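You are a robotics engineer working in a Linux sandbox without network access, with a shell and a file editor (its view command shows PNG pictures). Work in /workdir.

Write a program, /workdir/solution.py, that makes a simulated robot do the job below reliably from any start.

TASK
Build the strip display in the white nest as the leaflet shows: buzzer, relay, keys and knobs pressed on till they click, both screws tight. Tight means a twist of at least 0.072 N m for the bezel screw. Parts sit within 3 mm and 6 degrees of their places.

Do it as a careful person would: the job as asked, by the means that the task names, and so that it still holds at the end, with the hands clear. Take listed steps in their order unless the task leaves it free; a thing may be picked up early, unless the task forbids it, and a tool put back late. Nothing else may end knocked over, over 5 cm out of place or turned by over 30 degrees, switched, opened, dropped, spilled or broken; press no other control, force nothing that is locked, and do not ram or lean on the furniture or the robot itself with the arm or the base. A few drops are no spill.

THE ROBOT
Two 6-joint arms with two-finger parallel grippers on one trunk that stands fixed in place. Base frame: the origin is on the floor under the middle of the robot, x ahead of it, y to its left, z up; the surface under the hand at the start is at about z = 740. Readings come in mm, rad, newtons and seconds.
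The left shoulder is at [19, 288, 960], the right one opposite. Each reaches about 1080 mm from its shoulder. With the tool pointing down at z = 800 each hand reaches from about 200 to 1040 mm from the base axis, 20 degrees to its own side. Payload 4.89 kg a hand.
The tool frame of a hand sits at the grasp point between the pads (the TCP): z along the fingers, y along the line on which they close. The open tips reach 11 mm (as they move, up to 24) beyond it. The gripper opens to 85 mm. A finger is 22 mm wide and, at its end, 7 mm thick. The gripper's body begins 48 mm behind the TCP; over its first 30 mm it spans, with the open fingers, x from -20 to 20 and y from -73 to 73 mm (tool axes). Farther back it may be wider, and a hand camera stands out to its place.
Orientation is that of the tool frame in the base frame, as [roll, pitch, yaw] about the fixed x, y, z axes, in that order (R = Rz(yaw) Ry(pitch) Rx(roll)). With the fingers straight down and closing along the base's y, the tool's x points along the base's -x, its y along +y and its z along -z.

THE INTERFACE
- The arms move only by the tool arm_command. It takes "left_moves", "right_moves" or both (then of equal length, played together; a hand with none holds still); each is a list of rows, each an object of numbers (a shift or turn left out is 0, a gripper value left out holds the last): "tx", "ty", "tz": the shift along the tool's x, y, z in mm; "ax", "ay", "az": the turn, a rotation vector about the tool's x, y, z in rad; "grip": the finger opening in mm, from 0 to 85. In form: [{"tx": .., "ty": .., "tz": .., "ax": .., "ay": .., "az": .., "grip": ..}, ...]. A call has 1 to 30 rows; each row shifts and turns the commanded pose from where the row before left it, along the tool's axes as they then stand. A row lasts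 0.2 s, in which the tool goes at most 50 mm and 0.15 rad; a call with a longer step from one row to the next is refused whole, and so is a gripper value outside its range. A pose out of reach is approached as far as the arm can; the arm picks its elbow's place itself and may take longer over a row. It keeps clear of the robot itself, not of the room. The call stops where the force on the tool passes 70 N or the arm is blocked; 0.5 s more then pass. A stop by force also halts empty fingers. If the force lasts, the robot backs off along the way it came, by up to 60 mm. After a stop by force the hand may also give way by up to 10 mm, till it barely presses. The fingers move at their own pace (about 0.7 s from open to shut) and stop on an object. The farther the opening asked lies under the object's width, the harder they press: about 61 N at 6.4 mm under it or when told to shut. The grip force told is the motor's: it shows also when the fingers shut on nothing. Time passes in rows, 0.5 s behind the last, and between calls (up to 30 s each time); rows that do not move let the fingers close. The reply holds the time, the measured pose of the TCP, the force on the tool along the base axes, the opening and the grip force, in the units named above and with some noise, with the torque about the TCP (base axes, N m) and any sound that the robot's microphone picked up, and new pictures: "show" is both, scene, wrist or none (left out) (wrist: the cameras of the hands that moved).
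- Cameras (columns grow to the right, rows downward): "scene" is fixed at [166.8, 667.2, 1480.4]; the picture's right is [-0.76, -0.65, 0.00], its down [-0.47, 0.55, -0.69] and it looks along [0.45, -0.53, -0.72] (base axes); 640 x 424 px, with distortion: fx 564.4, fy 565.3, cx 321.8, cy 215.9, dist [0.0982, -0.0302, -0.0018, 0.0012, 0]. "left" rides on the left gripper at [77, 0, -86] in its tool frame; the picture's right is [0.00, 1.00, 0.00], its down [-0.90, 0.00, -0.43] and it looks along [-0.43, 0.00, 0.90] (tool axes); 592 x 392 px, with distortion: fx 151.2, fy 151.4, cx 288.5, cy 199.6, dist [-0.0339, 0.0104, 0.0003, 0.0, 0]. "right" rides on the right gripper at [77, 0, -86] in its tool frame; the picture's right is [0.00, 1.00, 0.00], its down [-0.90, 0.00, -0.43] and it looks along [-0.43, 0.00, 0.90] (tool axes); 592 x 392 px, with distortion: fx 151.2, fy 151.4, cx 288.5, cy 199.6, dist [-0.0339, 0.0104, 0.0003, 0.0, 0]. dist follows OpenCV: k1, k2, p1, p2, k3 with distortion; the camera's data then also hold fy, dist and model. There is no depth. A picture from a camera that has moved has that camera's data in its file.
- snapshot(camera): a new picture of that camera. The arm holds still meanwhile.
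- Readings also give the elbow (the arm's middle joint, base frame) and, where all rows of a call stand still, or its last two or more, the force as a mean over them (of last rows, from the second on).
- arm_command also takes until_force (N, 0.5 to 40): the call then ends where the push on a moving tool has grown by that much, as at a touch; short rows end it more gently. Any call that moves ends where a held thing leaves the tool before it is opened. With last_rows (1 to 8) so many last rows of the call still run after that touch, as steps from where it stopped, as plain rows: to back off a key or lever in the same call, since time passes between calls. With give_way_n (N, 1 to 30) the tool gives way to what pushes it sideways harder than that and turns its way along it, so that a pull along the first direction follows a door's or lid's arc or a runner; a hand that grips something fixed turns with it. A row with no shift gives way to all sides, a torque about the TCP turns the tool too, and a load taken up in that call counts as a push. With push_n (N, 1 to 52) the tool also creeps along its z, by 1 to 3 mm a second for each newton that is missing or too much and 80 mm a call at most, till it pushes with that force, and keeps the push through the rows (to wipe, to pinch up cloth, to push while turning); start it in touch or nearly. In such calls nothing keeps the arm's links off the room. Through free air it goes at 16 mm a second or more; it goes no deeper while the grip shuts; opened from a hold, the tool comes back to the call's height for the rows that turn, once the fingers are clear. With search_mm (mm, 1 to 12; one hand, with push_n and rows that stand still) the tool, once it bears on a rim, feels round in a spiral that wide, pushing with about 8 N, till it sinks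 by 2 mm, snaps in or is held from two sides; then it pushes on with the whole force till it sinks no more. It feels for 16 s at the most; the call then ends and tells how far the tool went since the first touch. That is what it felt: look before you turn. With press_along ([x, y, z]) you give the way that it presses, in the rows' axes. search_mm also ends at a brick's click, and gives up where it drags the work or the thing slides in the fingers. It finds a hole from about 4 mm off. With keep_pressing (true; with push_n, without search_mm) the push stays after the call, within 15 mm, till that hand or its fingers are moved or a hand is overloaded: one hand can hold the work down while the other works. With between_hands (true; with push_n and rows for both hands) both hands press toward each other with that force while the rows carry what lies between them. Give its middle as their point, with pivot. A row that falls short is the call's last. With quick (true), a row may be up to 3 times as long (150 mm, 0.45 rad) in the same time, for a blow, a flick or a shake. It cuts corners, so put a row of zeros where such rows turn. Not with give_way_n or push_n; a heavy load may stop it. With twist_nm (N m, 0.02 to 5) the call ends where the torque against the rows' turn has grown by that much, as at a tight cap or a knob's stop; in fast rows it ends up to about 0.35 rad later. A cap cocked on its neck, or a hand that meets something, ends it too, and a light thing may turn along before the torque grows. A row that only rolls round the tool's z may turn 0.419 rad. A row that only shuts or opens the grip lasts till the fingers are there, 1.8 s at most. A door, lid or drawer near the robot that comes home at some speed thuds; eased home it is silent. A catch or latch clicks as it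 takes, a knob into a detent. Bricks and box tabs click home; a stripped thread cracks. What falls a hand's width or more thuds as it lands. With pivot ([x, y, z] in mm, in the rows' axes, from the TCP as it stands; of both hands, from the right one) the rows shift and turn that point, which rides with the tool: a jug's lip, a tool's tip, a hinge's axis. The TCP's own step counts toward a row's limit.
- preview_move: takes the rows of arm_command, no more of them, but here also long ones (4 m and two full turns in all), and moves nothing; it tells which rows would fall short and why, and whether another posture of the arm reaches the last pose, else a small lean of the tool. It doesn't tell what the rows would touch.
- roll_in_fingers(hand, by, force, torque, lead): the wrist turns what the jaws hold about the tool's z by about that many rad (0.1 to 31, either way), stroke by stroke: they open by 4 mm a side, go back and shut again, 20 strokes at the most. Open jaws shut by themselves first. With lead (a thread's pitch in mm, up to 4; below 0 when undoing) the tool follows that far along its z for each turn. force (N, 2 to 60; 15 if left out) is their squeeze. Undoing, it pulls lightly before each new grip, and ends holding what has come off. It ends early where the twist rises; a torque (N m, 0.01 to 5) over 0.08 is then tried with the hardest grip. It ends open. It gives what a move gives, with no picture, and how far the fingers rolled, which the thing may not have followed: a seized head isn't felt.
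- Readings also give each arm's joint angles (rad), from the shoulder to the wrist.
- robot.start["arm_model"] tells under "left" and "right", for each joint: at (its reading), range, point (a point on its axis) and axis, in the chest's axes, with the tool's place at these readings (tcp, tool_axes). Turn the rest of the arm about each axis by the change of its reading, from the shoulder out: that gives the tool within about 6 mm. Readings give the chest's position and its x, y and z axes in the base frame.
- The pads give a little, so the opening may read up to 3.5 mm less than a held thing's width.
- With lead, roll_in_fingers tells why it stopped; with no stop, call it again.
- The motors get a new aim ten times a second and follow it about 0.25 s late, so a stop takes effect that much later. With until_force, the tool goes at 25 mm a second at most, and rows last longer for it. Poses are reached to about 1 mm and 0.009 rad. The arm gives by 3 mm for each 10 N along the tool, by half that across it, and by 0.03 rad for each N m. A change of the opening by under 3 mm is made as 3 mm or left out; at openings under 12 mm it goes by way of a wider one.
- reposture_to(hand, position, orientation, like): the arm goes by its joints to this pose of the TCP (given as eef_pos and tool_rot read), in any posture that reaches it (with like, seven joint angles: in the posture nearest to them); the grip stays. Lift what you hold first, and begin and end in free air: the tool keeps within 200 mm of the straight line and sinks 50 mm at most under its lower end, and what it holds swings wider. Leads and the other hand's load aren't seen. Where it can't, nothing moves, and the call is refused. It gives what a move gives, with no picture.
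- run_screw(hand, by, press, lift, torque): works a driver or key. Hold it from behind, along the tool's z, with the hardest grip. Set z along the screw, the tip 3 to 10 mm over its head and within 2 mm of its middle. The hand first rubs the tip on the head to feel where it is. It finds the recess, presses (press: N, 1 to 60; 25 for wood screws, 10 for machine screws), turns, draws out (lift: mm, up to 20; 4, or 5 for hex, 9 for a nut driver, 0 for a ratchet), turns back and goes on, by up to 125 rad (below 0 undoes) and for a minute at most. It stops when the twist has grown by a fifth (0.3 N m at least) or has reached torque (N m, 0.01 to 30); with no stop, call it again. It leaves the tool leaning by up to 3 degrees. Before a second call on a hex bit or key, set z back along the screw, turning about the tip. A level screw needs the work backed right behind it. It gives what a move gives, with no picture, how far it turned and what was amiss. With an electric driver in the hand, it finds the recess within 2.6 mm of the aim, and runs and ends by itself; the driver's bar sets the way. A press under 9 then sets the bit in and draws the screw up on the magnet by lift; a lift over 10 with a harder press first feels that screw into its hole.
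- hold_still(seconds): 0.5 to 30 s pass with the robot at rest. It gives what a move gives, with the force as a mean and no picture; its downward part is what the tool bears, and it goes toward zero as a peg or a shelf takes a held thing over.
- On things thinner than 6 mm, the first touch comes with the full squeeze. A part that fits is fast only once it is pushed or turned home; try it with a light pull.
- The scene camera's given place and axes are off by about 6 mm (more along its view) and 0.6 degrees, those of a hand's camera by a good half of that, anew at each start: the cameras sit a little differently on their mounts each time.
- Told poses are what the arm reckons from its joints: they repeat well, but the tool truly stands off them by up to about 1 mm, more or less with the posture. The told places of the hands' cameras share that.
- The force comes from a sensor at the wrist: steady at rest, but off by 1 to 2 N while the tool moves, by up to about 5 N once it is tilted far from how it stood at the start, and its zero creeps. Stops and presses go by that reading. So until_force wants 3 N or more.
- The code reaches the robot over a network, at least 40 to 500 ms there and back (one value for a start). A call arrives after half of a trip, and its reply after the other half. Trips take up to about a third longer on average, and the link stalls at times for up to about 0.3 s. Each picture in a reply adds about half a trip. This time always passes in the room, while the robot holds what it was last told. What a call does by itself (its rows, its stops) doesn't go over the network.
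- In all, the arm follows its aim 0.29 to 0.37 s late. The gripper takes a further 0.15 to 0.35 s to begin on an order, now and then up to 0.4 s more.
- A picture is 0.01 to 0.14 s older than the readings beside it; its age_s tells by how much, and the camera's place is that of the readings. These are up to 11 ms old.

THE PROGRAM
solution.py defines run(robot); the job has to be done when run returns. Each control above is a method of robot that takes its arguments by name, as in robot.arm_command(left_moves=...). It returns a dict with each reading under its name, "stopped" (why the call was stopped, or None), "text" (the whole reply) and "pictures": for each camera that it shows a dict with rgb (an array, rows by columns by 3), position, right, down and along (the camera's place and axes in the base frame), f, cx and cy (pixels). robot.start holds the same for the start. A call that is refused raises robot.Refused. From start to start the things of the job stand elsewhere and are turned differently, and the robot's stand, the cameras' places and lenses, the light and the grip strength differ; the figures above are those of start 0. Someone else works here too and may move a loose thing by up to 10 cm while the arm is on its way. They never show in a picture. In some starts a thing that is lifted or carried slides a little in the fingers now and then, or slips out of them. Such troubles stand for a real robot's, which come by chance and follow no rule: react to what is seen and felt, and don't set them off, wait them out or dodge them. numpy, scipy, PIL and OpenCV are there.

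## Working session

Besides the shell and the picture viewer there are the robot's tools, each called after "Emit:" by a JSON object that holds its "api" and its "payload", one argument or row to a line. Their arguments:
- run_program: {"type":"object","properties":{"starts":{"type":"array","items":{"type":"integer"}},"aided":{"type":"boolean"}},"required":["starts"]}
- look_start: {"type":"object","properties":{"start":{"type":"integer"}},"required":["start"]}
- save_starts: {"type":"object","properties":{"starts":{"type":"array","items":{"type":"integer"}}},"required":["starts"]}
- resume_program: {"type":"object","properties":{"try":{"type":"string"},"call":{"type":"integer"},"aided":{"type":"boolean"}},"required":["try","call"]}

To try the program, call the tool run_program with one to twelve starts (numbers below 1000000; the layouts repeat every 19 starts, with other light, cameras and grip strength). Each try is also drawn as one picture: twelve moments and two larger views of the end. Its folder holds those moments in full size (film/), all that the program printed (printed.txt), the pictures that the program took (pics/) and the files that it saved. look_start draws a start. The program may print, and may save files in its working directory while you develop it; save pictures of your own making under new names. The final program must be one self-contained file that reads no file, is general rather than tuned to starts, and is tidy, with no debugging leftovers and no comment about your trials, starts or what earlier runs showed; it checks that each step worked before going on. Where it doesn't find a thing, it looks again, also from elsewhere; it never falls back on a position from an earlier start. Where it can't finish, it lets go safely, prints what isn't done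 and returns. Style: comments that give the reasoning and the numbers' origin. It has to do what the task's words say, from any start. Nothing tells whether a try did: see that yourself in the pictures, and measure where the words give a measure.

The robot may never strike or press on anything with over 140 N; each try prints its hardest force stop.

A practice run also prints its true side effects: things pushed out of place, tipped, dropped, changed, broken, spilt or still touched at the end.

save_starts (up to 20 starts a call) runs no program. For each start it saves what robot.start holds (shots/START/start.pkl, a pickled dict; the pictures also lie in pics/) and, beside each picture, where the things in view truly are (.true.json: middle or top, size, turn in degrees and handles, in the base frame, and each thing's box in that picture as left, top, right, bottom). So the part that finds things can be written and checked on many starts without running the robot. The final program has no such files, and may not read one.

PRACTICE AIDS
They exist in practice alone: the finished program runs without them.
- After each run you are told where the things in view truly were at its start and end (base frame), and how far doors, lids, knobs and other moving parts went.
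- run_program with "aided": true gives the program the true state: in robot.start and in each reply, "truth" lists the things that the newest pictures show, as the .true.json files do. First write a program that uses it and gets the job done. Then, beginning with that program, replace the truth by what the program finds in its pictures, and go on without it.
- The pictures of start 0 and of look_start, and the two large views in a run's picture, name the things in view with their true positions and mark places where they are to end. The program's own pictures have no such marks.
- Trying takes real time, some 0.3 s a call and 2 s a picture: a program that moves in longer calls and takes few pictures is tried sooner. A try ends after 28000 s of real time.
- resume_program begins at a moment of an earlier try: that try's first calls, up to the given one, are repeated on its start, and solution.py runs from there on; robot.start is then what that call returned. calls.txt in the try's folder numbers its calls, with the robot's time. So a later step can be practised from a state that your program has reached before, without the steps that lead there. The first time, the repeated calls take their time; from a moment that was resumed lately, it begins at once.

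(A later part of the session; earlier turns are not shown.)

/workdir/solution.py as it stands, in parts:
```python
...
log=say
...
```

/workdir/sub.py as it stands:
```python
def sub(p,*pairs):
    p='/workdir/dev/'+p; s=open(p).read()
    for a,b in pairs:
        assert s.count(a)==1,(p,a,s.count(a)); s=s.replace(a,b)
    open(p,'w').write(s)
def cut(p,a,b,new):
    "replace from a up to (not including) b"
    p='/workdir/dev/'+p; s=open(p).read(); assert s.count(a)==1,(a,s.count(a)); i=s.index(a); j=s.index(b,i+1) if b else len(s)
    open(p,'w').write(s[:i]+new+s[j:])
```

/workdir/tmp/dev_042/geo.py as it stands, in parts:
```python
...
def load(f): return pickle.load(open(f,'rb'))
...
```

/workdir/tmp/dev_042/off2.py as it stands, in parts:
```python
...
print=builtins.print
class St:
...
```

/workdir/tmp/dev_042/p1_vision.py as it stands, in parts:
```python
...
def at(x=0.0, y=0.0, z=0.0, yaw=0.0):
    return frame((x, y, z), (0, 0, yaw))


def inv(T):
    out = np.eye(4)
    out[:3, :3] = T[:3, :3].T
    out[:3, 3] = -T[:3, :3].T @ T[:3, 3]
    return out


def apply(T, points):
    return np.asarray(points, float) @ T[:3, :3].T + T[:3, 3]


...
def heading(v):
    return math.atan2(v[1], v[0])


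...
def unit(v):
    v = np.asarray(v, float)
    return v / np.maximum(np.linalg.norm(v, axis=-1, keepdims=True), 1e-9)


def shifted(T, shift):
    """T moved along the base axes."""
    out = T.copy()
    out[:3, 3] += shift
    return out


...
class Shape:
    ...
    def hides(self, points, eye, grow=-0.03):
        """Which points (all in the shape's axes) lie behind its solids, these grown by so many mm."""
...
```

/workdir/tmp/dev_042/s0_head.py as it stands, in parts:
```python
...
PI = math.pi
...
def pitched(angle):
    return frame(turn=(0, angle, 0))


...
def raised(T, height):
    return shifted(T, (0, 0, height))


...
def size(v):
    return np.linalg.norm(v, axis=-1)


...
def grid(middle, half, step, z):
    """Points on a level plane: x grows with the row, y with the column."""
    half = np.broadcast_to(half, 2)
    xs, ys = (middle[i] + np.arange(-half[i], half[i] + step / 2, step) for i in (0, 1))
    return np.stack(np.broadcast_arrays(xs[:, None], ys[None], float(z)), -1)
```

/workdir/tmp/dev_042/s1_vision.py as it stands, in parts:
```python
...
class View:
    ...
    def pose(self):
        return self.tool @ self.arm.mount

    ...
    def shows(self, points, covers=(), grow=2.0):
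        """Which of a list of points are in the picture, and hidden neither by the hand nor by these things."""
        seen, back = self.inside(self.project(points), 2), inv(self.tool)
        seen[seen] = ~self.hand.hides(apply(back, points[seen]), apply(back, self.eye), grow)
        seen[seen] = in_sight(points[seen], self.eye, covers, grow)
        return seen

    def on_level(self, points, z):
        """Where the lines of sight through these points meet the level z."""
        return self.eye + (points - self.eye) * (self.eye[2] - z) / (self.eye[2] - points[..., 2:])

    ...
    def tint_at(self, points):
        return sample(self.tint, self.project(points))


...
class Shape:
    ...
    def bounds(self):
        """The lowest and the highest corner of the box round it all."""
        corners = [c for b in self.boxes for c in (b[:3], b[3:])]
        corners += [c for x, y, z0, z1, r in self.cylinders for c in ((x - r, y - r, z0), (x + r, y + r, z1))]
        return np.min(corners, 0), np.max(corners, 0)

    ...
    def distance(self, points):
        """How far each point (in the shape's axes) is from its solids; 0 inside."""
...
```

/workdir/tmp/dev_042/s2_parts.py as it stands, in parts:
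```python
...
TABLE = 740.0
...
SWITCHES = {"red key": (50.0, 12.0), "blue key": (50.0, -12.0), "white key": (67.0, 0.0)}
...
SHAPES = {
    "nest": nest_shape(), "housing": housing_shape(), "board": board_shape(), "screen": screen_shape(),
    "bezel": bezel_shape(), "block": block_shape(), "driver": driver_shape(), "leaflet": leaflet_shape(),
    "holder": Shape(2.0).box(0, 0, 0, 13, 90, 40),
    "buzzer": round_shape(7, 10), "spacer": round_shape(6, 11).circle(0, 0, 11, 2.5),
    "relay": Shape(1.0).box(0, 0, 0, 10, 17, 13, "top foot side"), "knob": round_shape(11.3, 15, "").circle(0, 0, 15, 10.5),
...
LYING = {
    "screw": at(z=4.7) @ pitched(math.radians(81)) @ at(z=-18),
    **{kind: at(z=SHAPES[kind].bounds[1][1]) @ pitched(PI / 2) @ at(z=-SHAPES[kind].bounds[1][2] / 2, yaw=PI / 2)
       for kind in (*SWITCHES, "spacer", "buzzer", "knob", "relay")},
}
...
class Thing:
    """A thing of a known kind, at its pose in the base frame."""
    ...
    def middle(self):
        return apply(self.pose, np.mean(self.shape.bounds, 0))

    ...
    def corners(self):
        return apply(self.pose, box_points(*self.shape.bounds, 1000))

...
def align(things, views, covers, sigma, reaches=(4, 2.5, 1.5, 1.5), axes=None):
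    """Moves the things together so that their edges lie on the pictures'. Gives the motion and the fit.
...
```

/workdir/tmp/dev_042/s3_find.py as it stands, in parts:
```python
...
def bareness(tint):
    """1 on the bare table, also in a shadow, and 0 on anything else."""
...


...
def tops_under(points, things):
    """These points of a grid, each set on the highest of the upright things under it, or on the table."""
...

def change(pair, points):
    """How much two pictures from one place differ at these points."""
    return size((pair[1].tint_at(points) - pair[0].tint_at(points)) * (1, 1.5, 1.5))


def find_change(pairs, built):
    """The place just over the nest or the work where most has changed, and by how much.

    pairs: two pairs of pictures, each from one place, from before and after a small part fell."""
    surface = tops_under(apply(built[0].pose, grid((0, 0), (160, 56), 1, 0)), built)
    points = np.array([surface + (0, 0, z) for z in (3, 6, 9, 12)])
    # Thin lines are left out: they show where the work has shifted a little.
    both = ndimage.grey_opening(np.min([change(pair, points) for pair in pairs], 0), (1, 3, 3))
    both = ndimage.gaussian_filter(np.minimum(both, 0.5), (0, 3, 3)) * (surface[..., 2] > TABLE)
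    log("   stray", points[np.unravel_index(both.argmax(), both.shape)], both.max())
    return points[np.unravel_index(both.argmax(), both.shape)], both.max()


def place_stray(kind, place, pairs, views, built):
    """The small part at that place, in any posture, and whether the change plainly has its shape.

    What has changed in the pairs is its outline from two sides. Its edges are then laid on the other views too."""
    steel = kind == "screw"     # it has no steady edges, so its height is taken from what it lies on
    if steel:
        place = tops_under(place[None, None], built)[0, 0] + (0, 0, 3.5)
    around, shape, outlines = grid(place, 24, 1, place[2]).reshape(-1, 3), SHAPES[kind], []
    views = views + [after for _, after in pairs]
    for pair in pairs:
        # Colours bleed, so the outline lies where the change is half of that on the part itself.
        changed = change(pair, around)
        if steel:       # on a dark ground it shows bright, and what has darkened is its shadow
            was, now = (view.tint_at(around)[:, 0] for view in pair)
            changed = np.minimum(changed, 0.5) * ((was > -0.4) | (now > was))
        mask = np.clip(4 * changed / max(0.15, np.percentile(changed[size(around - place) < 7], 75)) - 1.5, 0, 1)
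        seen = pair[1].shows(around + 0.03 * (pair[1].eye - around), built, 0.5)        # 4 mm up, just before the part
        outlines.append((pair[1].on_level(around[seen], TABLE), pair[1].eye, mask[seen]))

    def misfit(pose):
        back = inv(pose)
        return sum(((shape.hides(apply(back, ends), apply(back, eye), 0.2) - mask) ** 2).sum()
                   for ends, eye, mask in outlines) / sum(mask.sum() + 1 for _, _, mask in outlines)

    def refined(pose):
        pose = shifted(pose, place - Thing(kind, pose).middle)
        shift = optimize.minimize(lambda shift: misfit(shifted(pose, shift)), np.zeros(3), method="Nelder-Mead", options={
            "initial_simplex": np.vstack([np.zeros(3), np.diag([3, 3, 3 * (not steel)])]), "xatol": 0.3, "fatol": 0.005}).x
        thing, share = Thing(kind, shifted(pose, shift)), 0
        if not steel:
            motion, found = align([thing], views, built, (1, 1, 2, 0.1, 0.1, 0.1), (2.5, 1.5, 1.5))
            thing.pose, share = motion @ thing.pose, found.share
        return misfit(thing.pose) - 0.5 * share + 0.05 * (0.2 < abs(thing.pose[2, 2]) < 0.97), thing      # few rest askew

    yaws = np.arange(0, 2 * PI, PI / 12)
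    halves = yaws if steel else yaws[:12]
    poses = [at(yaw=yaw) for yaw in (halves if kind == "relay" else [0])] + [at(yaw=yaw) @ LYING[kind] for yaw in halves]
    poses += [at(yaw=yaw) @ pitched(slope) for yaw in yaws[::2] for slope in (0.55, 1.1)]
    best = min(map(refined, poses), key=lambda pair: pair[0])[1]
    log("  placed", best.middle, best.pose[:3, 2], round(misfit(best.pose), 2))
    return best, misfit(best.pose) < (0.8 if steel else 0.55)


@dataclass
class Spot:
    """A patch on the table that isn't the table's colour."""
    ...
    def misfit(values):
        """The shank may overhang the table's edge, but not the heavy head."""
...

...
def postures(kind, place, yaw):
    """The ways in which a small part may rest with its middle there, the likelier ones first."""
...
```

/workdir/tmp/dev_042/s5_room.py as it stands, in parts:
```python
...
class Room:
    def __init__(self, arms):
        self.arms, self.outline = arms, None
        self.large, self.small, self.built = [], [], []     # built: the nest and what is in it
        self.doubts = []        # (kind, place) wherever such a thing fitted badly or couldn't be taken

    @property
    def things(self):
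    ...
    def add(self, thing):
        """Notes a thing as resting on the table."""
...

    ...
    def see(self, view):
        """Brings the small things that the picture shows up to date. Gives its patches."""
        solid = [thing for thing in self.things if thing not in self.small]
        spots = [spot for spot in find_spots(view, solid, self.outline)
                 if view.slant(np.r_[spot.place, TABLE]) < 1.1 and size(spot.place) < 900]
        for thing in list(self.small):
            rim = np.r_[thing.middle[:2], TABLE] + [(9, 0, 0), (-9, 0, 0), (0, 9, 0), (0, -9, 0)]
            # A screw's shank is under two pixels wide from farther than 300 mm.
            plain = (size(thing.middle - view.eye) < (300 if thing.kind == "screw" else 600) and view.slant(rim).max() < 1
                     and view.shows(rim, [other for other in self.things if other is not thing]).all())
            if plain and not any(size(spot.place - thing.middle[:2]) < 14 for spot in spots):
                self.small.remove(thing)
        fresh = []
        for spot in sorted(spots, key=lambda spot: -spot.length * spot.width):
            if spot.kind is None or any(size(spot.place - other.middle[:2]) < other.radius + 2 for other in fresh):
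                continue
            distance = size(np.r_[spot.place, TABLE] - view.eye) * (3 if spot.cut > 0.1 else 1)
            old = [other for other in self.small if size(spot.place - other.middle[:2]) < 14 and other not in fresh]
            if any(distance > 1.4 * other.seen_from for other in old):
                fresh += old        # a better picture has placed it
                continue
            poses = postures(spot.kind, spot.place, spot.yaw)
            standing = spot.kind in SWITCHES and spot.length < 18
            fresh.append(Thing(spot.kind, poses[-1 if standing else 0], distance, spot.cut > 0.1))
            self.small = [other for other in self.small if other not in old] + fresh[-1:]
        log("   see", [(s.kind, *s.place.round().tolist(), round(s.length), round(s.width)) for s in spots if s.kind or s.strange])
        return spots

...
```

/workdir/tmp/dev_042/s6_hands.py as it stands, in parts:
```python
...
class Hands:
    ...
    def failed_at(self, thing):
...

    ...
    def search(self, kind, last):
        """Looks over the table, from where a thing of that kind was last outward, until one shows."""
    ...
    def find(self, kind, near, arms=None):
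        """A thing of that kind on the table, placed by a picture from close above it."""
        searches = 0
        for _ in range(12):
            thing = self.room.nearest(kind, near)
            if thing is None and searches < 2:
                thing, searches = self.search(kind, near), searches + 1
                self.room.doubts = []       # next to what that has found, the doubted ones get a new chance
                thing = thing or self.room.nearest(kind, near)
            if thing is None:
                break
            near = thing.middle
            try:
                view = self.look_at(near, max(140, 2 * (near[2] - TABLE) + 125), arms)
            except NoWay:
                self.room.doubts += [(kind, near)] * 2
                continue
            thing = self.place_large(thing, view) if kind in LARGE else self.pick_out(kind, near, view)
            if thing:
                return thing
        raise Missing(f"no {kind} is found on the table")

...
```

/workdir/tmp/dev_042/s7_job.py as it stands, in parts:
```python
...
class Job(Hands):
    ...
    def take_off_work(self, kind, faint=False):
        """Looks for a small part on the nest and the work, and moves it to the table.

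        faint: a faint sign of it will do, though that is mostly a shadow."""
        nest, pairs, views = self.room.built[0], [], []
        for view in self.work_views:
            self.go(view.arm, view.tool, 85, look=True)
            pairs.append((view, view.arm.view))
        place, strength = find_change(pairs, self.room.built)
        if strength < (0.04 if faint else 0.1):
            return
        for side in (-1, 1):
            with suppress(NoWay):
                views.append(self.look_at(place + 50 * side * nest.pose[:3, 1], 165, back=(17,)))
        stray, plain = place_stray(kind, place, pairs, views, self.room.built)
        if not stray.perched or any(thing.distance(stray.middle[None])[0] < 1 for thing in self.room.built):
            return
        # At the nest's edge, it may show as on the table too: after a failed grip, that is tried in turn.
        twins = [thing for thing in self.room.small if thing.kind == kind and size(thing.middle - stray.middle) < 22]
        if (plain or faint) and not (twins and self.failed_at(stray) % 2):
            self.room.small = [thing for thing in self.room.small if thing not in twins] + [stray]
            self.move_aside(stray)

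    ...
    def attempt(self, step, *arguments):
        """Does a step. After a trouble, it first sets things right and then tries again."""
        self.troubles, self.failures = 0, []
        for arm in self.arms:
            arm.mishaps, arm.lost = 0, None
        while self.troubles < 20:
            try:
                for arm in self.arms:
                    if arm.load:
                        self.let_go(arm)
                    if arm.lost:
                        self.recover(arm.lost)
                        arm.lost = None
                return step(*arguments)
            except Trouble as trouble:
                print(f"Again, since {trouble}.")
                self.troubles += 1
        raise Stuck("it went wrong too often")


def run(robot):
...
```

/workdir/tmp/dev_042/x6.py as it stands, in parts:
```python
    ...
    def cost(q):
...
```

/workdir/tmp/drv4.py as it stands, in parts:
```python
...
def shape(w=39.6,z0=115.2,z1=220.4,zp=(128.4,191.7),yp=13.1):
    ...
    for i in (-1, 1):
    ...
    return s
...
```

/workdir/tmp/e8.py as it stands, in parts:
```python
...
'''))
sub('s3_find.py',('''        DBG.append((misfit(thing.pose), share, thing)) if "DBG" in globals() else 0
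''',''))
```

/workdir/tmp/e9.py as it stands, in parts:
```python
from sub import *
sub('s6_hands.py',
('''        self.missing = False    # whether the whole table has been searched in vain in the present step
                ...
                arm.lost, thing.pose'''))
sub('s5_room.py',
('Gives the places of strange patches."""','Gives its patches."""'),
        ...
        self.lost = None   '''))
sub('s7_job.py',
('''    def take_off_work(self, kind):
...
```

```bash
cd /workdir && python3 tmp/straycases.py '042_*' >/dev/null; cat > tmp/fs.py <<'EOF'
exec(open('/workdir/dev/off2.py').read())
VERB=False
from multiprocessing import Pool
def one(a):
    k,(run,kind,work,now,tr)=a; s=St(run,now[1]); t0=time.time()
    built=[b for b in s.built]
    P=[(s.views[a],s.views[b]) for a,b in zip(work,now)]; pl,st=find_change(P,built); extra=[s.views[n] for n in (now[1]+1,now[1]+2) if n in s.views and run>'040']
    if st<.1: return None
    th,plain=place_stray(kind,pl,P,extra,built)
    h='%d %s %s truth %s tilt %s st %.2f %s'%(k,run[4:],kind,tr and np.round(tr['centre']),tr and tr['tilt'],st,'plain' if plain else 'VAGUE')
    ax=th.pose[:3,2]
    return h+' -> %s tilt %.0f  %.0fs'%('err %s'%(th.middle-tr['centre']).round(1) if tr and size(th.middle-tr['centre'])<30 else th.middle.round(),np.degrees(np.arccos(np.clip(ax[2],-1,1))),time.time()-t0)
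C=list(enumerate(pickle.load(open('/workdir/tmp/strays_%s.pkl'%sys.argv[1],'rb'))))
if sys.argv[2:]: C=[C[int(k)] for k in sys.argv[2:]]
with Pool(2) as p:
    for l in p.map(one,C,1):
        if l: print(l)
EOF
OMP_NUM_THREADS=1 python3 tmp/fs.py 042 | tee tmp/fs042_a.txt; OMP_NUM_THREADS=1 python3 tmp/fs.py 040 > tmp/fs040_a.txt; sed -n '/^class Shape/,/^def /p' dev/s1_vision.py | head -70
```

```text
1 start0 blue key truth [569. -85. 746.] tilt 90 st 0.13 plain -> err [-0.7 -0.8 -0.6] tilt 91  2s
2 start0 blue key truth [538. -57. 746.] tilt 90 st 0.10 VAGUE -> [649. -45. 779.] tilt 95  2s
5 start0 knob truth [549.  89. 747.] tilt 0 st 0.19 VAGUE -> [680. -37. 719.] tilt 90  2s
8 start1 spacer truth [480. 111. 745.] tilt 0 st 0.13 VAGUE -> [521.  51. 774.] tilt 20  2s
11 start1 knob truth [343. -32. 747.] tilt 0 st 0.36 plain -> [508. 160. 793.] tilt 1  2s
12 start13 blue key truth [434.  13. 774.] tilt 90 st 0.48 plain -> err [-0.7 -0.8  1.1] tilt 92  2s
15 start14 relay truth [519.  18. 746.] tilt 90 st 0.13 plain -> err [ 0.3 -0.3  0.6] tilt 92  3s
16 start14 blue key truth [485.  40. 752.] tilt 0 st 0.19 plain -> [ 645. -109.  751.] tilt 82  2s
17 start14 spacer truth [546. -63. 758.] tilt 90 st 0.49 plain -> err [0.4 0.5 0.3] tilt 87  2s
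19 start14 knob truth [472. -14. 747.] tilt 0 st 0.16 VAGUE -> [ 582. -181.  732.] tilt 90  2s
20 start15 buzzer truth [548.  42. 768.] tilt 0 st 0.50 plain -> err [ 0.6 -0.1 -0.8] tilt 17  2s
21 start15 relay truth [497.  28. 757.] tilt 0 st 0.50 plain -> err [0.3 0.2 0.7] tilt 3  2s
23 start15 white key truth [501. -45. 764.] tilt 0 st 0.37 plain -> err [ 13.6   0.3 -14.1] tilt 90  2s
24 start15 spacer truth [426.  64. 746.] tilt 90 st 0.11 VAGUE -> [548.  55. 790.] tilt 79  3s
26 start16 knob truth None tilt None st 0.17 VAGUE -> [628. 188. 732.] tilt 63  1s
29 start17 red key truth [725.  -6. 746.] tilt 90 st 0.11 VAGUE -> [600. -47. 753.] tilt 31  2s
32 start17 spacer truth [586.  74. 768.] tilt 0 st 0.49 plain -> err [0.2 0.1 1.6] tilt 1  2s
33 start17 spacer truth [587.  73. 768.] tilt 0 st 0.49 plain -> err [ 0.9 -0.   1.6] tilt 0  2s
34 start17 spacer truth [581.  76. 768.] tilt 90 st 0.50 plain -> err [ 0.3 -0.5  1.6] tilt 90  2s
35 start17 spacer truth [584.  73. 768.] tilt 90 st 0.50 plain -> err [ 0.5 -0.3  1.2] tilt 89  2s
36 start17 spacer truth [584.  79. 768.] tilt 90 st 0.50 plain -> err [ 0.8 -0.8  1.4] tilt 89  2s
37 start17 spacer truth [580.  71. 770.] tilt 140 st 0.50 plain -> err [ 0.6 -0.3  1.9] tilt 40  2s
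38 start17 spacer truth [578.  68. 768.] tilt 180 st 0.49 plain -> err [ 0.5 -0.5  1.6] tilt 0  2s
39 start18 buzzer truth [645.  35. 747.] tilt 85 st 0.16 plain -> err [-0.   0.1  0.4] tilt 93  2s
42 start18 blue key truth [540. -65. 758.] tilt 90 st 0.50 plain -> err [ 0.7  0.2 -1.7] tilt 93  2s
43 start18 white key truth [505. -91. 746.] tilt 90 st 0.38 plain -> [ 592. -162.  746.] tilt 94  3s
class Shape:
    """A part as boxes and upright cylinders, with the edges that show on it."""

    def __init__(self, step=3.0, padding=0.0):
        self.step, self.padding = step, padding     # padding: how far it may reach beyond its solids
        self.points, self.tangents, self.signs = np.zeros((0, 3)), np.zeros((0, 3)), np.zeros(0)
        self.boxes, self.cylinders, self.box_outlines, self.outlines = [], [], [], []

    def _add(self, points, tangents, sign):
        self.points = np.vstack([self.points, points])
        self.tangents = np.vstack([self.tangents, tangents])
        self.signs = np.r_[self.signs, np.full(len(points), sign)]
        return self

    def line(self, a, b, sign=0):
        """sign: 0 for any step in colour, 1 for a thin bright line."""
        a, b = np.array(a, float), np.array(b, float)
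        n = max(1, round(size(b - a) / self.step - 0.4))
        return self._add(a + np.outer((np.arange(n) + 1) / (n + 1), b - a), np.tile(unit(b - a), (n, 1)), sign)

    def rect(self, x, y, z, length, width, sign=0):
        corners = [(x + i * length / 2, y + j * width / 2, z) for i, j in ((-1, -1), (1, -1), (1, 1), (-1, 1))]
        for i in range(4):
            self.line(corners[i], corners[(i + 1) % 4], sign)
        return self

    def circle(self, x, y, z, radius):
        n = 4 * max(2, round(PI / 2 * radius / self.step))
        a = np.arange(n) * 2 * PI / n
        return self._add(np.c_[x + radius * np.cos(a), y + radius * np.sin(a), np.full(n, z)],
                         np.c_[-np.sin(a), np.cos(a), np.zeros(n)], 0)

    def box(self, x, y, z0, z1, length, width, edges="top"):
        self.boxes.append([x - length / 2, y - width / 2, z0, x + length / 2, y + width / 2, z1])
        if "outline" in edges:
            self.box_outlines.append(np.reshape(self.boxes[-1], (2, 3)))
        if "top" in edges:
            self.rect(x, y, z1, length, width)
        if "foot" in edges:
            self.rect(x, y, z0, length, width)
        if "side" in edges:
            for i in (-1, 1):
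                for j in (-1, 1):
                    corner = (x + i * length / 2, y + j * width / 2)
                    self.line((*corner, z0), (*corner, z1))
        return self

    def cylinder(self, x, y, z0, z1, radius, edges="top"):
        self.cylinders.append([x, y, z0, z1, radius])
        if "top" in edges:
            self.circle(x, y, z1, radius)
        if "foot" in edges:
            self.circle(x, y, z0, radius)
        if "side" in edges:
            self.outlines.append((x, y, z0, z1, radius))
        return self

    def edges(self, eye):
        """Points, tangents and kinds of the edges, with the outlines as seen from eye."""
        extra = Shape(self.step)
        for ends in self.box_outlines:      # an edge is on the outline where just one of its faces shows
            facing = np.array([eye < ends[0], eye > ends[1]])
            for k, i, j in np.ndindex(3, 2, 2):
                a, b, line = (k + 1) % 3, (k + 2) % 3, ends.copy()
                if facing[i, a] != facing[j, b]:
                    line[:, a], line[:, b] = ends[i, a], ends[j, b]
                    extra.line(*line)
        for x, y, z0, z1, radius in self.outlines:
            far = math.hypot(eye[0] - x, eye[1] - y)
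            if far > 3 * radius:
```

```bash
cd /workdir && cat > tmp/e10.py <<'EOF'
from sub import *
sub('s3_find.py',
('''    def refined(pose):
        pose = shifted(pose, place - Thing(kind, pose).middle)
        shift = optimize.minimize(lambda shift: misfit(shifted(pose, shift)), np.zeros(3), method="Nelder-Mead", options={
''','''    def cost(pose):
        """Its middle can't lie nearer to anything than half its thickness."""
        middle = Thing(kind, pose).middle
        room = min(middle[2] - TABLE, *(thing.distance(middle[None])[0] for thing in built))
        return misfit(pose) + 0.15 * max(0, (2 if steel else np.ptp(shape.bounds, axis=0).min() / 2) - 1.5 - room)

    def refined(pose):
        pose = shifted(pose, place - Thing(kind, pose).middle)
        pose = raised(pose, max(0, ground - Thing(kind, pose).corners[:, 2].min()) * (pose[2, 2] > 0.97))
        shift = optimize.minimize(lambda shift: cost(shifted(pose, shift)), np.zeros(3), method="Nelder-Mead", options={
'''),
('''        return misfit(thing.pose) - 0.5 * share''','''        return cost(thing.pose) - 0.5 * share'''),
('''    if steel:
        place = tops_under(place[None, None], built)[0, 0] + (0, 0, 3.5)
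''','''    ground = tops_under(place[None, None], built)[0, 0, 2]
    if steel:
        place = np.r_[place[:2], ground + 3.5]
'''))
EOF
PYTHONPATH=. python3 tmp/e10.py; OMP_NUM_THREADS=1 python3 tmp/fs.py 042 > tmp/fs042_b.txt; OMP_NUM_THREADS=1 python3 tmp/fs.py 040 > tmp/fs040_b.txt; for r in 042 040; do diff <(sed 's/ [0-9]*s$//' tmp/fs${r}_a.txt) <(sed 's/ [0-9]*s$//' tmp/fs${r}_b.txt) | grep '^[<>]' | sort -k2,2n -s| cut -c1-130; done
```

```text
< 1 start0 blue key truth [569. -85. 746.] tilt 90 st 0.13 plain -> err [-0.7 -0.8 -0.6] tilt 91 
> 1 start0 blue key truth [569. -85. 746.] tilt 90 st 0.13 plain -> err [-0.7 -0.7 -0.4] tilt 91 
< 2 start0 blue key truth [538. -57. 746.] tilt 90 st 0.10 VAGUE -> [649. -45. 779.] tilt 95 
> 2 start0 blue key truth [538. -57. 746.] tilt 90 st 0.10 VAGUE -> [640. -50. 805.] tilt 4 
< 5 start0 knob truth [549.  89. 747.] tilt 0 st 0.19 VAGUE -> [680. -37. 719.] tilt 90 
> 5 start0 knob truth [549.  89. 747.] tilt 0 st 0.19 VAGUE -> [657. -54. 793.] tilt 64 
< 8 start1 spacer truth [480. 111. 745.] tilt 0 st 0.13 VAGUE -> [521.  51. 774.] tilt 20 
> 8 start1 spacer truth [480. 111. 745.] tilt 0 st 0.13 VAGUE -> [519.  59. 774.] tilt 89 
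< 11 start1 knob truth [343. -32. 747.] tilt 0 st 0.36 plain -> [508. 160. 793.] tilt 1 
> 11 start1 knob truth [343. -32. 747.] tilt 0 st 0.36 plain -> [500. 162. 786.] tilt 68 
< 19 start14 knob truth [472. -14. 747.] tilt 0 st 0.16 VAGUE -> [ 582. -181.  732.] tilt 90 
> 19 start14 knob truth [472. -14. 747.] tilt 0 st 0.16 VAGUE -> [ 588. -163.  797.] tilt 90 
< 20 start15 buzzer truth [548.  42. 768.] tilt 0 st 0.50 plain -> err [ 0.6 -0.1 -0.8] tilt 17 
> 20 start15 buzzer truth [548.  42. 768.] tilt 0 st 0.50 plain -> err [ 0.5 -0.3 -0.4] tilt 15 
< 21 start15 relay truth [497.  28. 757.] tilt 0 st 0.50 plain -> err [0.3 0.2 0.7] tilt 3 
> 21 start15 relay truth [497.  28. 757.] tilt 0 st 0.50 plain -> err [0.4 0.1 0.7] tilt 3 
< 23 start15 white key truth [501. -45. 764.] tilt 0 st 0.37 plain -> err [ 13.6   0.3 -14.1] tilt 90 
> 23 start15 white key truth [501. -45. 764.] tilt 0 st 0.37 plain -> err [ 5.7 -1.  -6.9] tilt 2 
< 24 start15 spacer truth [426.  64. 746.] tilt 90 st 0.11 VAGUE -> [548.  55. 790.] tilt 79 
> 24 start15 spacer truth [426.  64. 746.] tilt 90 st 0.11 VAGUE -> [554.  76. 768.] tilt 4 
< 26 start16 knob truth None tilt None st 0.17 VAGUE -> [628. 188. 732.] tilt 63 
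> 26 start16 knob truth None tilt None st 0.17 VAGUE -> [626. 198. 808.] tilt 3 
< 29 start17 red key truth [725.  -6. 746.] tilt 90 st 0.11 VAGUE -> [600. -47. 753.] tilt 31 
> 29 start17 red key truth [725.  -6. 746.] tilt 90 st 0.11 VAGUE -> [600. -41. 770.] tilt 54 
< 39 start18 buzzer truth [645.  35. 747.] tilt 85 st 0.16 plain -> err [-0.   0.1  0.4] tilt 93 
> 39 start18 buzzer truth [645.  35. 747.] tilt 85 st 0.16 plain -> err [-0.1  0.1  0.5] tilt 94 
< 42 start18 blue key truth [540. -65. 758.] tilt 90 st 0.50 plain -> err [ 0.7  0.2 -1.7] tilt 93 
> 42 start18 blue key truth [540. -65. 758.] tilt 90 st 0.50 plain -> err [ 0.7  0.2 -1.6] tilt 92 
< 43 start18 white key truth [505. -91. 746.] tilt 90 st 0.38 plain -> [ 592. -162.  746.] tilt 94 
> 43 start18 white key truth [505. -91. 746.] tilt 90 st 0.38 plain -> [ 592. -163.  746.] tilt 91 
< 1 start10 buzzer truth [566.  98. 770.] tilt 155 st 0.49 plain -> err [ 1.7  2.  -5.7] tilt 89 
> 1 start10 buzzer truth [566.  98. 770.] tilt 155 st 0.49 plain -> err [ 2.6  0.1 -4. ] tilt 40 
< 2 start10 buzzer truth None tilt None st 0.17 VAGUE -> [601. -47. 764.] tilt 14 
> 2 start10 buzzer truth None tilt None st 0.17 VAGUE -> [599. -48. 772.] tilt 79 
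< 5 start10 buzzer truth [620. 272. 747.] tilt 85 st 0.41 VAGUE -> [600. -50. 766.] tilt 100 
> 5 start10 buzzer truth [620. 272. 747.] tilt 85 st 0.41 VAGUE -> [599. -48. 772.] tilt 90 
< 7 start10 relay truth [695.  89. 746.] tilt 90 st 0.10 VAGUE -> [600. -44. 758.] tilt 91 
> 7 start10 relay truth [695.  89. 746.] tilt 90 st 0.10 VAGUE -> [600. -43. 769.] tilt 11 
< 8 start10 red key truth [651. -46. 746.] tilt 90 st 0.11 plain -> err [-1.5 -0.   1. ] tilt 79 
> 8 start10 red key truth [651. -46. 746.] tilt 90 st 0.11 plain -> err [-2.1 -0.2  0.1] tilt 92 
< 9 start10 red key truth [567. -87. 768.] tilt 90 st 0.50 plain -> err [0.2 0.2 0.4] tilt 86 
> 9 start10 red key truth [567. -87. 768.] tilt 90 st 0.50 plain -> err [0.2 0.2 0.5] tilt 86 
< 10 start10 blue key truth [472. -75. 746.] tilt 90 st 0.14 VAGUE -> [596.  29. 755.] tilt 75 
> 10 start10 blue key truth [472. -75. 746.] tilt 90 st 0.14 VAGUE -> [596.  28. 767.] tilt 87 
< 13 start10 white key truth [484. -66. 746.] tilt 90 st 0.37 VAGUE -> [584.  29. 766.] tilt 87 
> 13 start10 white key truth [484. -66. 746.] tilt 90 st 0.37 VAGUE -> [583.  30. 781.] tilt 4 
< 21 start11 relay truth None tilt None st 0.11 VAGUE -> [633. -37. 754.] tilt 62 
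> 21 start11 relay truth None tilt None st 0.11 VAGUE -> [637. -52. 769.] tilt 7 
< 23 start11 red key truth [637. -27. 774.] tilt 0 st 0.49 plain -> err [ 0.2 -0.3  2.8] tilt 4 
> 23 start11 red key truth [637. -27. 774.] tilt 0 st 0.49 plain -> err [ 0.2 -0.4  2.8] tilt 4 
< 25 start11 white key truth [644. -11. 769.] tilt 96 st 0.48 plain -> err [-0.9  0.6 -0.8] tilt 87 
> 25 start11 white key truth [644. -11. 769.] tilt 96 st 0.48 plain -> err [-1.1  0.6  0.3] tilt 80 
< 26 start11 spacer truth [696.  60. 745.] tilt 180 st 0.50 VAGUE -> [648. -13. 769.] tilt 94 
> 26 start11 spacer truth [696.  60. 745.] tilt 180 st 0.50 VAGUE -> [647. -13. 770.] tilt 82 
< 28 start11 spacer truth [542. 130. 746.] tilt 90 st 0.50 VAGUE -> [644. -10. 760.] tilt 85 
> 28 start11 spacer truth [542. 130. 746.] tilt 90 st 0.50 VAGUE -> [645. -10. 768.] tilt 100 
< 33 start12 buzzer truth [601.   1. 768.] tilt 0 st 0.49 plain -> err [-1.2 -0.6 -0.7] tilt 97 
> 33 start12 buzzer truth [601.   1. 768.] tilt 0 st 0.49 plain -> err [-0.8 -0.8 -0.2] tilt 101 
< 34 start12 buzzer truth [600.  -2. 768.] tilt 0 st 0.49 plain -> err [-0.6 -0.2 -0. ] tilt 97 
> 34 start12 buzzer truth [600.  -2. 768.] tilt 0 st 0.49 plain -> err [-0.6 -0.2  0. ] tilt 97 
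< 41 start12 relay truth None tilt None st 0.11 VAGUE -> [598. -99. 758.] tilt 90 
> 41 start12 relay truth None tilt None st 0.11 VAGUE -> [601. -95. 771.] tilt 6 
< 42 start12 red key truth [ 584. -129.  774.] tilt 0 st 0.50 plain -> err [-1.   0.  -1.6] tilt 1 
> 42 start12 red key truth [ 584. -129.  774.] tilt 0 st 0.50 plain -> err [-1.   0.1 -0.5] tilt 0 
< 43 start12 red key truth [586. -93. 774.] tilt 0 st 0.50 plain -> err [-1.  -0.3 -1.1] tilt 1 
> 43 start12 red key truth [586. -93. 774.] tilt 0 st 0.50 plain -> err [-1.  -0.3 -1. ] tilt 1 
< 44 start12 blue key truth [ 573. -117.  772.] tilt 68 st 0.50 plain -> err [-1.1 -0.1 -2.3] tilt 82 
> 44 start12 blue key truth [ 573. -117.  772.] tilt 68 st 0.50 plain -> err [-1.1 -0.1 -2.4] tilt 83 
< 47 start12 spacer truth [584.  22. 768.] tilt 0 st 0.50 plain -> err [-0.4  0.4  0.8] tilt 1 
> 47 start12 spacer truth [584.  22. 768.] tilt 0 st 0.50 plain -> err [-0.5  0.4  0.8] tilt 1 
< 55 start12 spacer truth [572.  47. 768.] tilt 90 st 0.50 plain -> err [-0.3 -0.1  0.6] tilt 91 
> 55 start12 spacer truth [572.  47. 768.] tilt 90 st 0.50 plain -> err [-0.3 -0.2  0.7] tilt 92 
< 56 start12 spacer truth [573.  45. 768.] tilt 90 st 0.50 plain -> err [-0.1 -0.   0.6] tilt 89 
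> 56 start12 spacer truth [573.  45. 768.] tilt 90 st 0.50 plain -> err [-0.1 -0.1  0.7] tilt 89 
< 57 start12 spacer truth [567.  46. 769.] tilt 90 st 0.50 plain -> err [-1.   0.4 -0.2] tilt 90 
> 57 start12 spacer truth [567.  46. 769.] tilt 90 st 0.50 plain -> err [-1.1  0.4 -0.2] tilt 89 
< 63 start9 buzzer truth [717. -45. 745.] tilt 0 st 0.17 VAGUE -> [613. -10. 763.] tilt 88 
> 63 start9 buzzer truth [717. -45. 745.] tilt 0 st 0.17 VAGUE -> [614. -22. 770.] tilt 3 
< 68 start9 blue key truth [ 628. -133.  768.] tilt 90 st 0.50 plain -> err [-0.7  0.3  0.1] tilt 90 
> 68 start9 blue key truth [ 628. -133.  768.] tilt 90 st 0.50 plain -> err [-0.7  0.4  0.2] tilt 89 
< 69 start9 white key truth [ 677. -102.  758.] tilt 90 st 0.50 plain -> [ 627. -133.  767.] tilt 91 
> 69 start9 white key truth [ 677. -102.  758.] tilt 90 st 0.50 plain -> [ 627. -133.  767.] tilt 92 
< 76 start9 spacer truth [725.  11. 745.] tilt 0 st 0.49 VAGUE -> [ 637. -123.  768.] tilt 84 
> 76 start9 spacer truth [725.  11. 745.] tilt 0 st 0.49 VAGUE -> [ 636. -124.  768.] tilt 8 
```

```bash
cd /workdir && cat > tmp/e11.py <<'EOF'
from sub import *
cut('s3_find.py','def place_stray(','    def cost(pose):','''def place_stray(kind, place, pairs, views, built):
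    """The small part at that place, in any posture, and whether the change plainly has its shape.

    What has changed in the pairs is its outline from two sides. Its edges are then laid on the other views too."""
    steel = kind == "screw"     # it has no steady edges, so its height is taken from what it lies on
    ground = tops_under(place[None, None], built)[0, 0, 2]
    if steel:
        place = np.r_[place[:2], ground + 3.5]
    around, shape, outlines = grid(place, 24, 1, place[2]).reshape(-1, 3), SHAPES[kind], []
    views, core = views + [after for _, after in pairs], size(around - place) < 7
    for pair in pairs:
        was, now = (view.tint_at(around) for view in pair)
        changed = change(was, now)
        if steel:       # on a dark ground it shows bright, and what has darkened is its shadow
            changed = np.minimum(changed, 0.5) * ((was[:, 0] > -0.4) | (now[:, 0] > was[:, 0]))
        # Colours bleed, so the outline lies where the change is half of that on the part itself.
        full = max(0.15, np.percentile(changed[core], 75))
        mask = np.clip(4 * changed / full - 1.5, 0, 1)
        # Before a ground of its own colour, it changes nothing.
        colour = np.average(now[core], 0, changed[core] ** 2 + 1e-6)
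        weight = np.maximum(mask, np.clip(4 * change(was, colour) / full - 1.5, 0.1, 1))
        seen = pair[1].shows(around + 0.03 * (pair[1].eye - around), built, 0.5)        # 4 mm up, just before the part
        outlines.append((pair[1].on_level(around[seen], TABLE), pair[1].eye, mask[seen], weight[seen]))

    def misfit(pose):
        back = inv(pose)
        return sum(weight @ (shape.hides(apply(back, ends), apply(back, eye), 0.2) - mask) ** 2
                   for ends, eye, mask, weight in outlines) / sum(mask.sum() + 1 for _, _, mask, _ in outlines)

''')
sub('s3_find.py',
('''def change(pair, points):
    """How much two pictures from one place differ at these points."""
    return size((pair[1].tint_at(points) - pair[0].tint_at(points)) * (1, 1.5, 1.5))
''','''def change(was, now):
    """How much two tints differ. Shadows change the lightness too, so the hue counts more."""
    return size((now - was) * (1, 1.5, 1.5))
'''),
('''    both = ndimage.grey_opening(np.min([change(pair, points) for pair in pairs], 0), (1, 3, 3))
''','''    both = np.min([change(before.tint_at(points), after.tint_at(points)) for before, after in pairs], 0)
    both = ndimage.grey_opening(both, (1, 3, 3))
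'''),
('''        pose = shifted(pose, place - Thing(kind, pose).middle)
        pose = raised(pose, max(0, ground - Thing(kind, pose).corners[:, 2].min()) * (pose[2, 2] > 0.97))
''',''),
('''    best = min(map(refined, poses), key''','''    poses = [shifted(pose, place - Thing(kind, pose).middle) for pose in poses] + [at(*place[:2], ground)]
    best = min(map(refined, poses), key'''))
EOF
PYTHONPATH=. python3 tmp/e11.py; OMP_NUM_THREADS=1 python3 tmp/fs.py 042 > tmp/fs042_b.txt; OMP_NUM_THREADS=1 python3 tmp/fs.py 040 > tmp/fs040_b.txt; cat > tmp/fsd.py <<'EOF'
import re,sys,numpy as np
for r in ('042','040'):
    A,B=({l.split()[0]:l.strip() for l in open(f'tmp/fs{r}_{v}.txt')} for v in 'ab'); ea=[];eb=[]
    for k in A:
        f=lambda l:np.array([float(x) for x in re.findall(r'-?[\d.]+',l.split('->')[1])[:4]])
        a,b=f(A[k]),f(B[k]); pa,pb='plain' in A[k],'plain' in B[k]
        if 'err' in A[k] and 'err' in B[k]: ea.append(np.linalg.norm(a[:3])); eb.append(np.linalg.norm(b[:3]))
        if (pa or pb) and (pa!=pb or np.linalg.norm(a[:3]-b[:3])>1.3 or abs(np.cos(np.radians(a[3]-b[3])))<.9): print(A[k][:-3],'\n      =>',B[k].split(' st ')[1][5:-3])
    print(r,np.mean(ea).round(2),np.mean(eb).round(2),np.median(ea).round(2),np.median(eb).round(2))
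EOF
python3 tmp/fsd.py
```

```text
11 start1 knob truth [343. -32. 747.] tilt 0 st 0.36 plain -> [508. 160. 793.] tilt 1  
      => plain -> [500. 162. 786.] tilt 68 
16 start14 blue key truth [485.  40. 752.] tilt 0 st 0.19 plain -> [ 645. -109.  751.] tilt 82  
      => plain -> [ 644. -107.  754.] tilt 92 
20 start15 buzzer truth [548.  42. 768.] tilt 0 st 0.50 plain -> err [ 0.6 -0.1 -0.8] tilt 17  
      => plain -> err [ 0.4 -0.2  0.7] tilt 6 
23 start15 white key truth [501. -45. 764.] tilt 0 st 0.37 plain -> err [ 13.6   0.3 -14.1] tilt 90  
      => plain -> err [ 5.5 -1.  -6.5] tilt 2 
43 start18 white key truth [505. -91. 746.] tilt 90 st 0.38 plain -> [ 592. -162.  746.] tilt 94  
      => plain -> [ 592. -156.  754.] tilt 90 
042 2.49 1.79 1.57 1.57
1 start10 buzzer truth [566.  98. 770.] tilt 155 st 0.49 plain -> err [ 1.7  2.  -5.7] tilt 89  
      => plain -> err [ 1.5  1.1 -4.1] tilt 96 
27 start11 spacer truth [537. -72. 745.] tilt 0 st 0.50 VAGUE -> [640.  -7. 770.] tilt 92  
      => plain -> [641.  -7. 768.] tilt 70 
040 1.39 1.35 1.06 1.06
```

```bash
cd /workdir && n=$(grep -a "INJECT knob" runs/042_start1/log.txt | head -1 | cut -c2-4); ./lg 042_start1 $((n-7)) $((n+16)) 130 | grep -v " see"; python3 - <<'EOF'
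import pickle
C=pickle.load(open('/workdir/tmp/strays_042.pkl','rb')); print(C[11][:4],C[23][:4],C[43][:4])
EOF
```

```text
#560 STEP the knob at -92, 0 mm from the strip's middle 1464.3
#561 find knob (([424.27, 54.49, 740. ]), ([-0., -0., 1.])) 0.97
#561 top knob -0.06
#561 plan knob ('right', 0.0, (3.9))
#562 take knob [-0.67 0.08] 0.95
#565 gap 22.9 22.6 [ 0.3 -0.2 -0.3]
#567 INJECT knob [504.01 154.78 801.17]
#567 Again, since the knob was dropped on purpose.
#571 stray [497.08 169.2 769. ] 0.36301757594637285
#573 placed [508.26 160.39 793.14] [0.02 0.02 1. ] 0.18
#573 plan knob ('left', 0.0, (5.1))
#574 take knob [0. 0.] 1
#577 gap 22.9 22.6 [-0.3 0.2 0.6]
#580 down knob [-0.38 0.1 1.23] [-0.1 0.6 0.5]
#582 find knob (([419.29, 60.24, 740. ]), ([0., 0., 1.])) 0.75
#582 top knob -0.04
#582 plan knob ('left', 0.0, (4.7))
#583 take knob [-0.02 -0.65] 1.0
('042_start1', 'knob', [516, 517], [570, 571]) ('042_start15', 'white key', [241, 242], [266, 267]) ('042_start18', 'white key', [378, 379], [390, 391])
```

```bash
cd /workdir && cat > tmp/e12.py <<'EOF'
from sub import *
cut('s3_find.py','    def cost(pose):','@dataclass\nclass Spot','''    def refined(pose):
        steps = np.vstack([np.zeros(3), np.diag([3, 3, 3 * (not steel)])])
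        shift = optimize.minimize(lambda shift: misfit(shifted(pose, shift)), np.zeros(3), method="Nelder-Mead",
                                  options={"initial_simplex": steps, "xatol": 0.3, "fatol": 0.005}).x
        thing, share = Thing(kind, shifted(pose, shift)), 0
        if not steel:
            motion, found = align([thing], views, built, (1, 1, 2, 0.1, 0.1, 0.1), (2.5, 1.5, 1.5))
            thing.pose, share = motion @ thing.pose, found.share
        # It can't reach into anything, and few rest askew.
        inner = apply(thing.pose, [(0, 0, z) for z in np.linspace(3, shape.bounds[1][2] - 3, 5)])
        sunk = np.any([other.distance(inner) < 1 for other in built] + [inner[:, 2] < TABLE + 1], 0).mean()
        return misfit(thing.pose) - 0.5 * share + 0.5 * sunk + 0.05 * (0.2 < abs(thing.pose[2, 2]) < 0.97), thing

    yaws = np.arange(0, 2 * PI, PI / 12)
    halves = yaws if steel else yaws[:12]
    poses = [at(yaw=yaw) for yaw in (halves if kind == "relay" else [0])] + [at(yaw=yaw) @ LYING[kind] for yaw in halves]
    poses += [at(yaw=yaw) @ pitched(slope) for yaw in yaws[::2] for slope in (0.55, 1.1)]
    # How far it lies along the line of sight is the least sure.
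    sight = unit(np.mean([after.eye for _, after in pairs], 0) - place)
    poses = [shifted(pose, place + far * sight - Thing(kind, pose).middle) for pose in poses for far in (0, 12)[:2 - steel]]
    best = min(map(refined, poses + [at(*place[:2], ground)]), key=lambda pair: pair[0])[1]
    log("  placed", best.middle, best.pose[:3, 2], round(misfit(best.pose), 2))
    return best, misfit(best.pose) < (0.8 if steel else 0.55)


''')
EOF
PYTHONPATH=. python3 tmp/e12.py; OMP_NUM_THREADS=1 python3 tmp/fs.py 042 > tmp/fs042_b.txt; OMP_NUM_THREADS=1 python3 tmp/fs.py 040 > tmp/fs040_b.txt; python3 tmp/fsd.py; grep screw tmp/fs040_b.txt; grep "^23 " tmp/fs042_b.txt
```

```text
16 start14 blue key truth [485.  40. 752.] tilt 0 st 0.19 plain -> [ 645. -109.  751.] tilt 82  
      => plain -> [ 644. -107.  754.] tilt 92 
20 start15 buzzer truth [548.  42. 768.] tilt 0 st 0.50 plain -> err [ 0.6 -0.1 -0.8] tilt 17  
      => plain -> err [ 0.4 -0.2  0.8] tilt 6 
23 start15 white key truth [501. -45. 764.] tilt 0 st 0.37 plain -> err [ 13.6   0.3 -14.1] tilt 90  
      => plain -> err [ 5.8 -1.  -4.8] tilt 2 
43 start18 white key truth [505. -91. 746.] tilt 90 st 0.38 plain -> [ 592. -162.  746.] tilt 94  
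      => plain -> [ 592. -158.  753.] tilt 91 
042 2.49 1.74 1.57 1.57
35 start12 relay truth [600. -40. 771.] tilt 90 st 0.50 plain -> err [-0.6 -0.3  0.6] tilt 58  
      => plain -> err [0.3 0.7 2.7] tilt 91 
60 start12 screw truth [ 585. -162.  784.] tilt 0 st 0.24 plain -> err [-1.  -2.4  4.7] tilt 32  
      => plain -> err [-0.7 -6.1  4.7] tilt 63 
040 1.39 1.43 1.06 1.06
29 start11 screw truth [ 476. -136.  743.] tilt 81 st 0.14 VAGUE -> [638. -21. 789.] tilt 81  2s
30 start11 screw truth [643. 164. 788.] tilt 85 st 0.38 plain -> err [-0.6  1.2  0.7] tilt 81  1s
31 start11 screw truth [644. 164. 788.] tilt 86 st 0.37 plain -> err [-1.4  0.6  0.7] tilt 81  1s
60 start12 screw truth [ 585. -162.  784.] tilt 0 st 0.24 plain -> err [-0.7 -6.1  4.7] tilt 63  2s
23 start15 white key truth [501. -45. 764.] tilt 0 st 0.37 plain -> err [ 5.8 -1.  -4.8] tilt 2  3s
```

```bash
cd /workdir && cat > tmp/e13.py <<'EOF'
from sub import *
sub('s3_find.py',
('''    """How much two tints differ. Shadows change the lightness too, so the hue counts more."""
    return size((now - was) * (1, 1.5, 1.5))
''','''    """How much a tint has changed, other than to the bare table's. Shadows change the lightness, so the hue counts more."""
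    return size((now - was) * (1, 1.5, 1.5)) * (1 - bareness(now))
'''))
sub('s5_room.py',
('''        self.doubts = []        # (kind, place) wherever such a thing fitted badly or couldn't be taken
''','''        self.doubts = []        # (kind, place) wherever such a thing fitted badly or couldn't be taken
        self.sought = None      # a kind that isn't where it was thought to be
'''),
('''            if spot.kind is None or any(''','''            # Only their size tells the colourless parts apart, and that of a partly hidden one isn't known.
            vague = spot.cut > 0.1 and {spot.kind, self.sought} <= {"knob", "white key", "screw", "buzzer"}
            kind = self.sought if vague else spot.kind
            if kind is None or any('''),
('''            poses = postures(spot.kind, spot.place, spot.yaw)
            standing = spot.kind in SWITCHES and spot.length < 18
            fresh.append(Thing(spot.kind, poses''','''            poses = postures(kind, spot.place, spot.yaw)
            standing = kind in SWITCHES and spot.length < 18
            fresh.append(Thing(kind, poses'''),
('''            if any(distance > 1.4 * other.seen_from for other in old):''','''            if any(distance > 1.4 * other.seen_from and not (vague and other.hemmed) for other in old):'''))
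sub('s6_hands.py',
('''                thing, searches = self.search(kind, near), searches + 1
''','''                self.room.sought = kind
                thing, searches = self.search(kind, near), searches + 1
'''))
sub('s7_job.py',
('self.troubles, self.failures = 0, []','self.troubles, self.failures, self.room.sought = 0, [], None'),
('''        if not stray.perched or any(thing.distance(stray.middle[None])[0] < 1 for thing in self.room.built):
            return
        # At the nest's edge, it may show as on the table too: after a failed grip, that is tried in turn.
        twins = [thing for thing in self.room.small if thing.kind == kind and size(thing.middle - stray.middle) < 22]
        if (plain or faint) and not (twins and self.failed_at(stray) % 2):
''','''        if not (plain or faint) or any(thing.distance(stray.middle[None])[0] < 1 for thing in self.room.built):
            return
        # At the nest's edge, it may show as on the table too: after a failed grip, that is tried in turn.
        twins = [thing for thing in self.room.small if thing.kind == kind and size(thing.middle - stray.middle) < 22]
        if not stray.perched and not twins:
            self.room.add(Thing(kind, postures(kind, stray.middle, heading(stray.pose[:3, 2]))[0], 140, True))
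        elif stray.perched and not (twins and self.failed_at(stray) % 2):
'''))
EOF
PYTHONPATH=. python3 tmp/e13.py; OMP_NUM_THREADS=1 python3 tmp/fs.py 042 > tmp/fs042_b.txt; OMP_NUM_THREADS=1 python3 tmp/fs.py 040 > tmp/fs040_b.txt; sed -i 's/for k in A:/for k in A:\n        if k not in B: print("gone",A[k][:90]); continue/' tmp/fsd.py; python3 tmp/fsd.py
```

```text
1 start0 blue key truth [569. -85. 746.] tilt 90 st 0.13 plain -> err [-0.7 -0.8 -0.6] tilt 91  
      => VAGUE -> [652. -44. 776.] tilt 87 
11 start1 knob truth [343. -32. 747.] tilt 0 st 0.36 plain -> [508. 160. 793.] tilt 1  
      => plain -> [510. 161. 793.] tilt 9 
gone 15 start14 relay truth [519.  18. 746.] tilt 90 st 0.13 plain -> err [ 0.3 -0.3  0.6] tilt
gone 16 start14 blue key truth [485.  40. 752.] tilt 0 st 0.19 plain -> [ 645. -109.  751.] til
19 start14 knob truth [472. -14. 747.] tilt 0 st 0.16 VAGUE -> [ 582. -181.  732.] tilt 90  
      => plain -> [590.  75. 766.] tilt 63 
20 start15 buzzer truth [548.  42. 768.] tilt 0 st 0.50 plain -> err [ 0.6 -0.1 -0.8] tilt 17  
      => plain -> err [ 0.4 -0.2  0.8] tilt 6 
23 start15 white key truth [501. -45. 764.] tilt 0 st 0.37 plain -> err [ 13.6   0.3 -14.1] tilt 90  
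      => plain -> err [ 5.8 -1.  -4.8] tilt 2 
gone 39 start18 buzzer truth [645.  35. 747.] tilt 85 st 0.16 plain -> err [-0.   0.1  0.4] til
43 start18 white key truth [505. -91. 746.] tilt 90 st 0.38 plain -> [ 592. -162.  746.] tilt 94  
      => plain -> [570.  -2. 757.] tilt 92 
042 2.89 1.97 1.7 1.75
gone 8 start10 red key truth [651. -46. 746.] tilt 90 st 0.11 plain -> err [-1.5 -0.   1. ] til
35 start12 relay truth [600. -40. 771.] tilt 90 st 0.50 plain -> err [-0.6 -0.3  0.6] tilt 58  
      => plain -> err [0.3 0.7 2.7] tilt 91 
60 start12 screw truth [ 585. -162.  784.] tilt 0 st 0.24 plain -> err [-1.  -2.4  4.7] tilt 32  
      => plain -> err [-0.6 -5.9  4.7] tilt 63 
040 1.38 1.43 1.06 1.08
```

```bash
cd /workdir && grep -h plain tmp/fs042_b.txt tmp/fs040_b.txt | awk '{for(i=1;i<=NF;i++) if($i=="st") s=$(i+1); if (s<0.45) print}' | cut -c1-140
```

```text
11 start1 knob truth [343. -32. 747.] tilt 0 st 0.33 plain -> [510. 161. 793.] tilt 9  4s
19 start14 knob truth [472. -14. 747.] tilt 0 st 0.16 plain -> [590.  75. 766.] tilt 63  2s
23 start15 white key truth [501. -45. 764.] tilt 0 st 0.36 plain -> err [ 5.8 -1.  -4.8] tilt 2  4s
43 start18 white key truth [505. -91. 746.] tilt 90 st 0.17 plain -> [570.  -2. 757.] tilt 92  2s
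30 start11 screw truth [643. 164. 788.] tilt 85 st 0.38 plain -> err [-0.6  1.2  0.7] tilt 81  1s
31 start11 screw truth [644. 164. 788.] tilt 86 st 0.37 plain -> err [-1.4  0.6  0.7] tilt 81  1s
60 start12 screw truth [ 585. -162.  784.] tilt 0 st 0.24 plain -> err [-0.6 -5.9  4.7] tilt 63  2s
```

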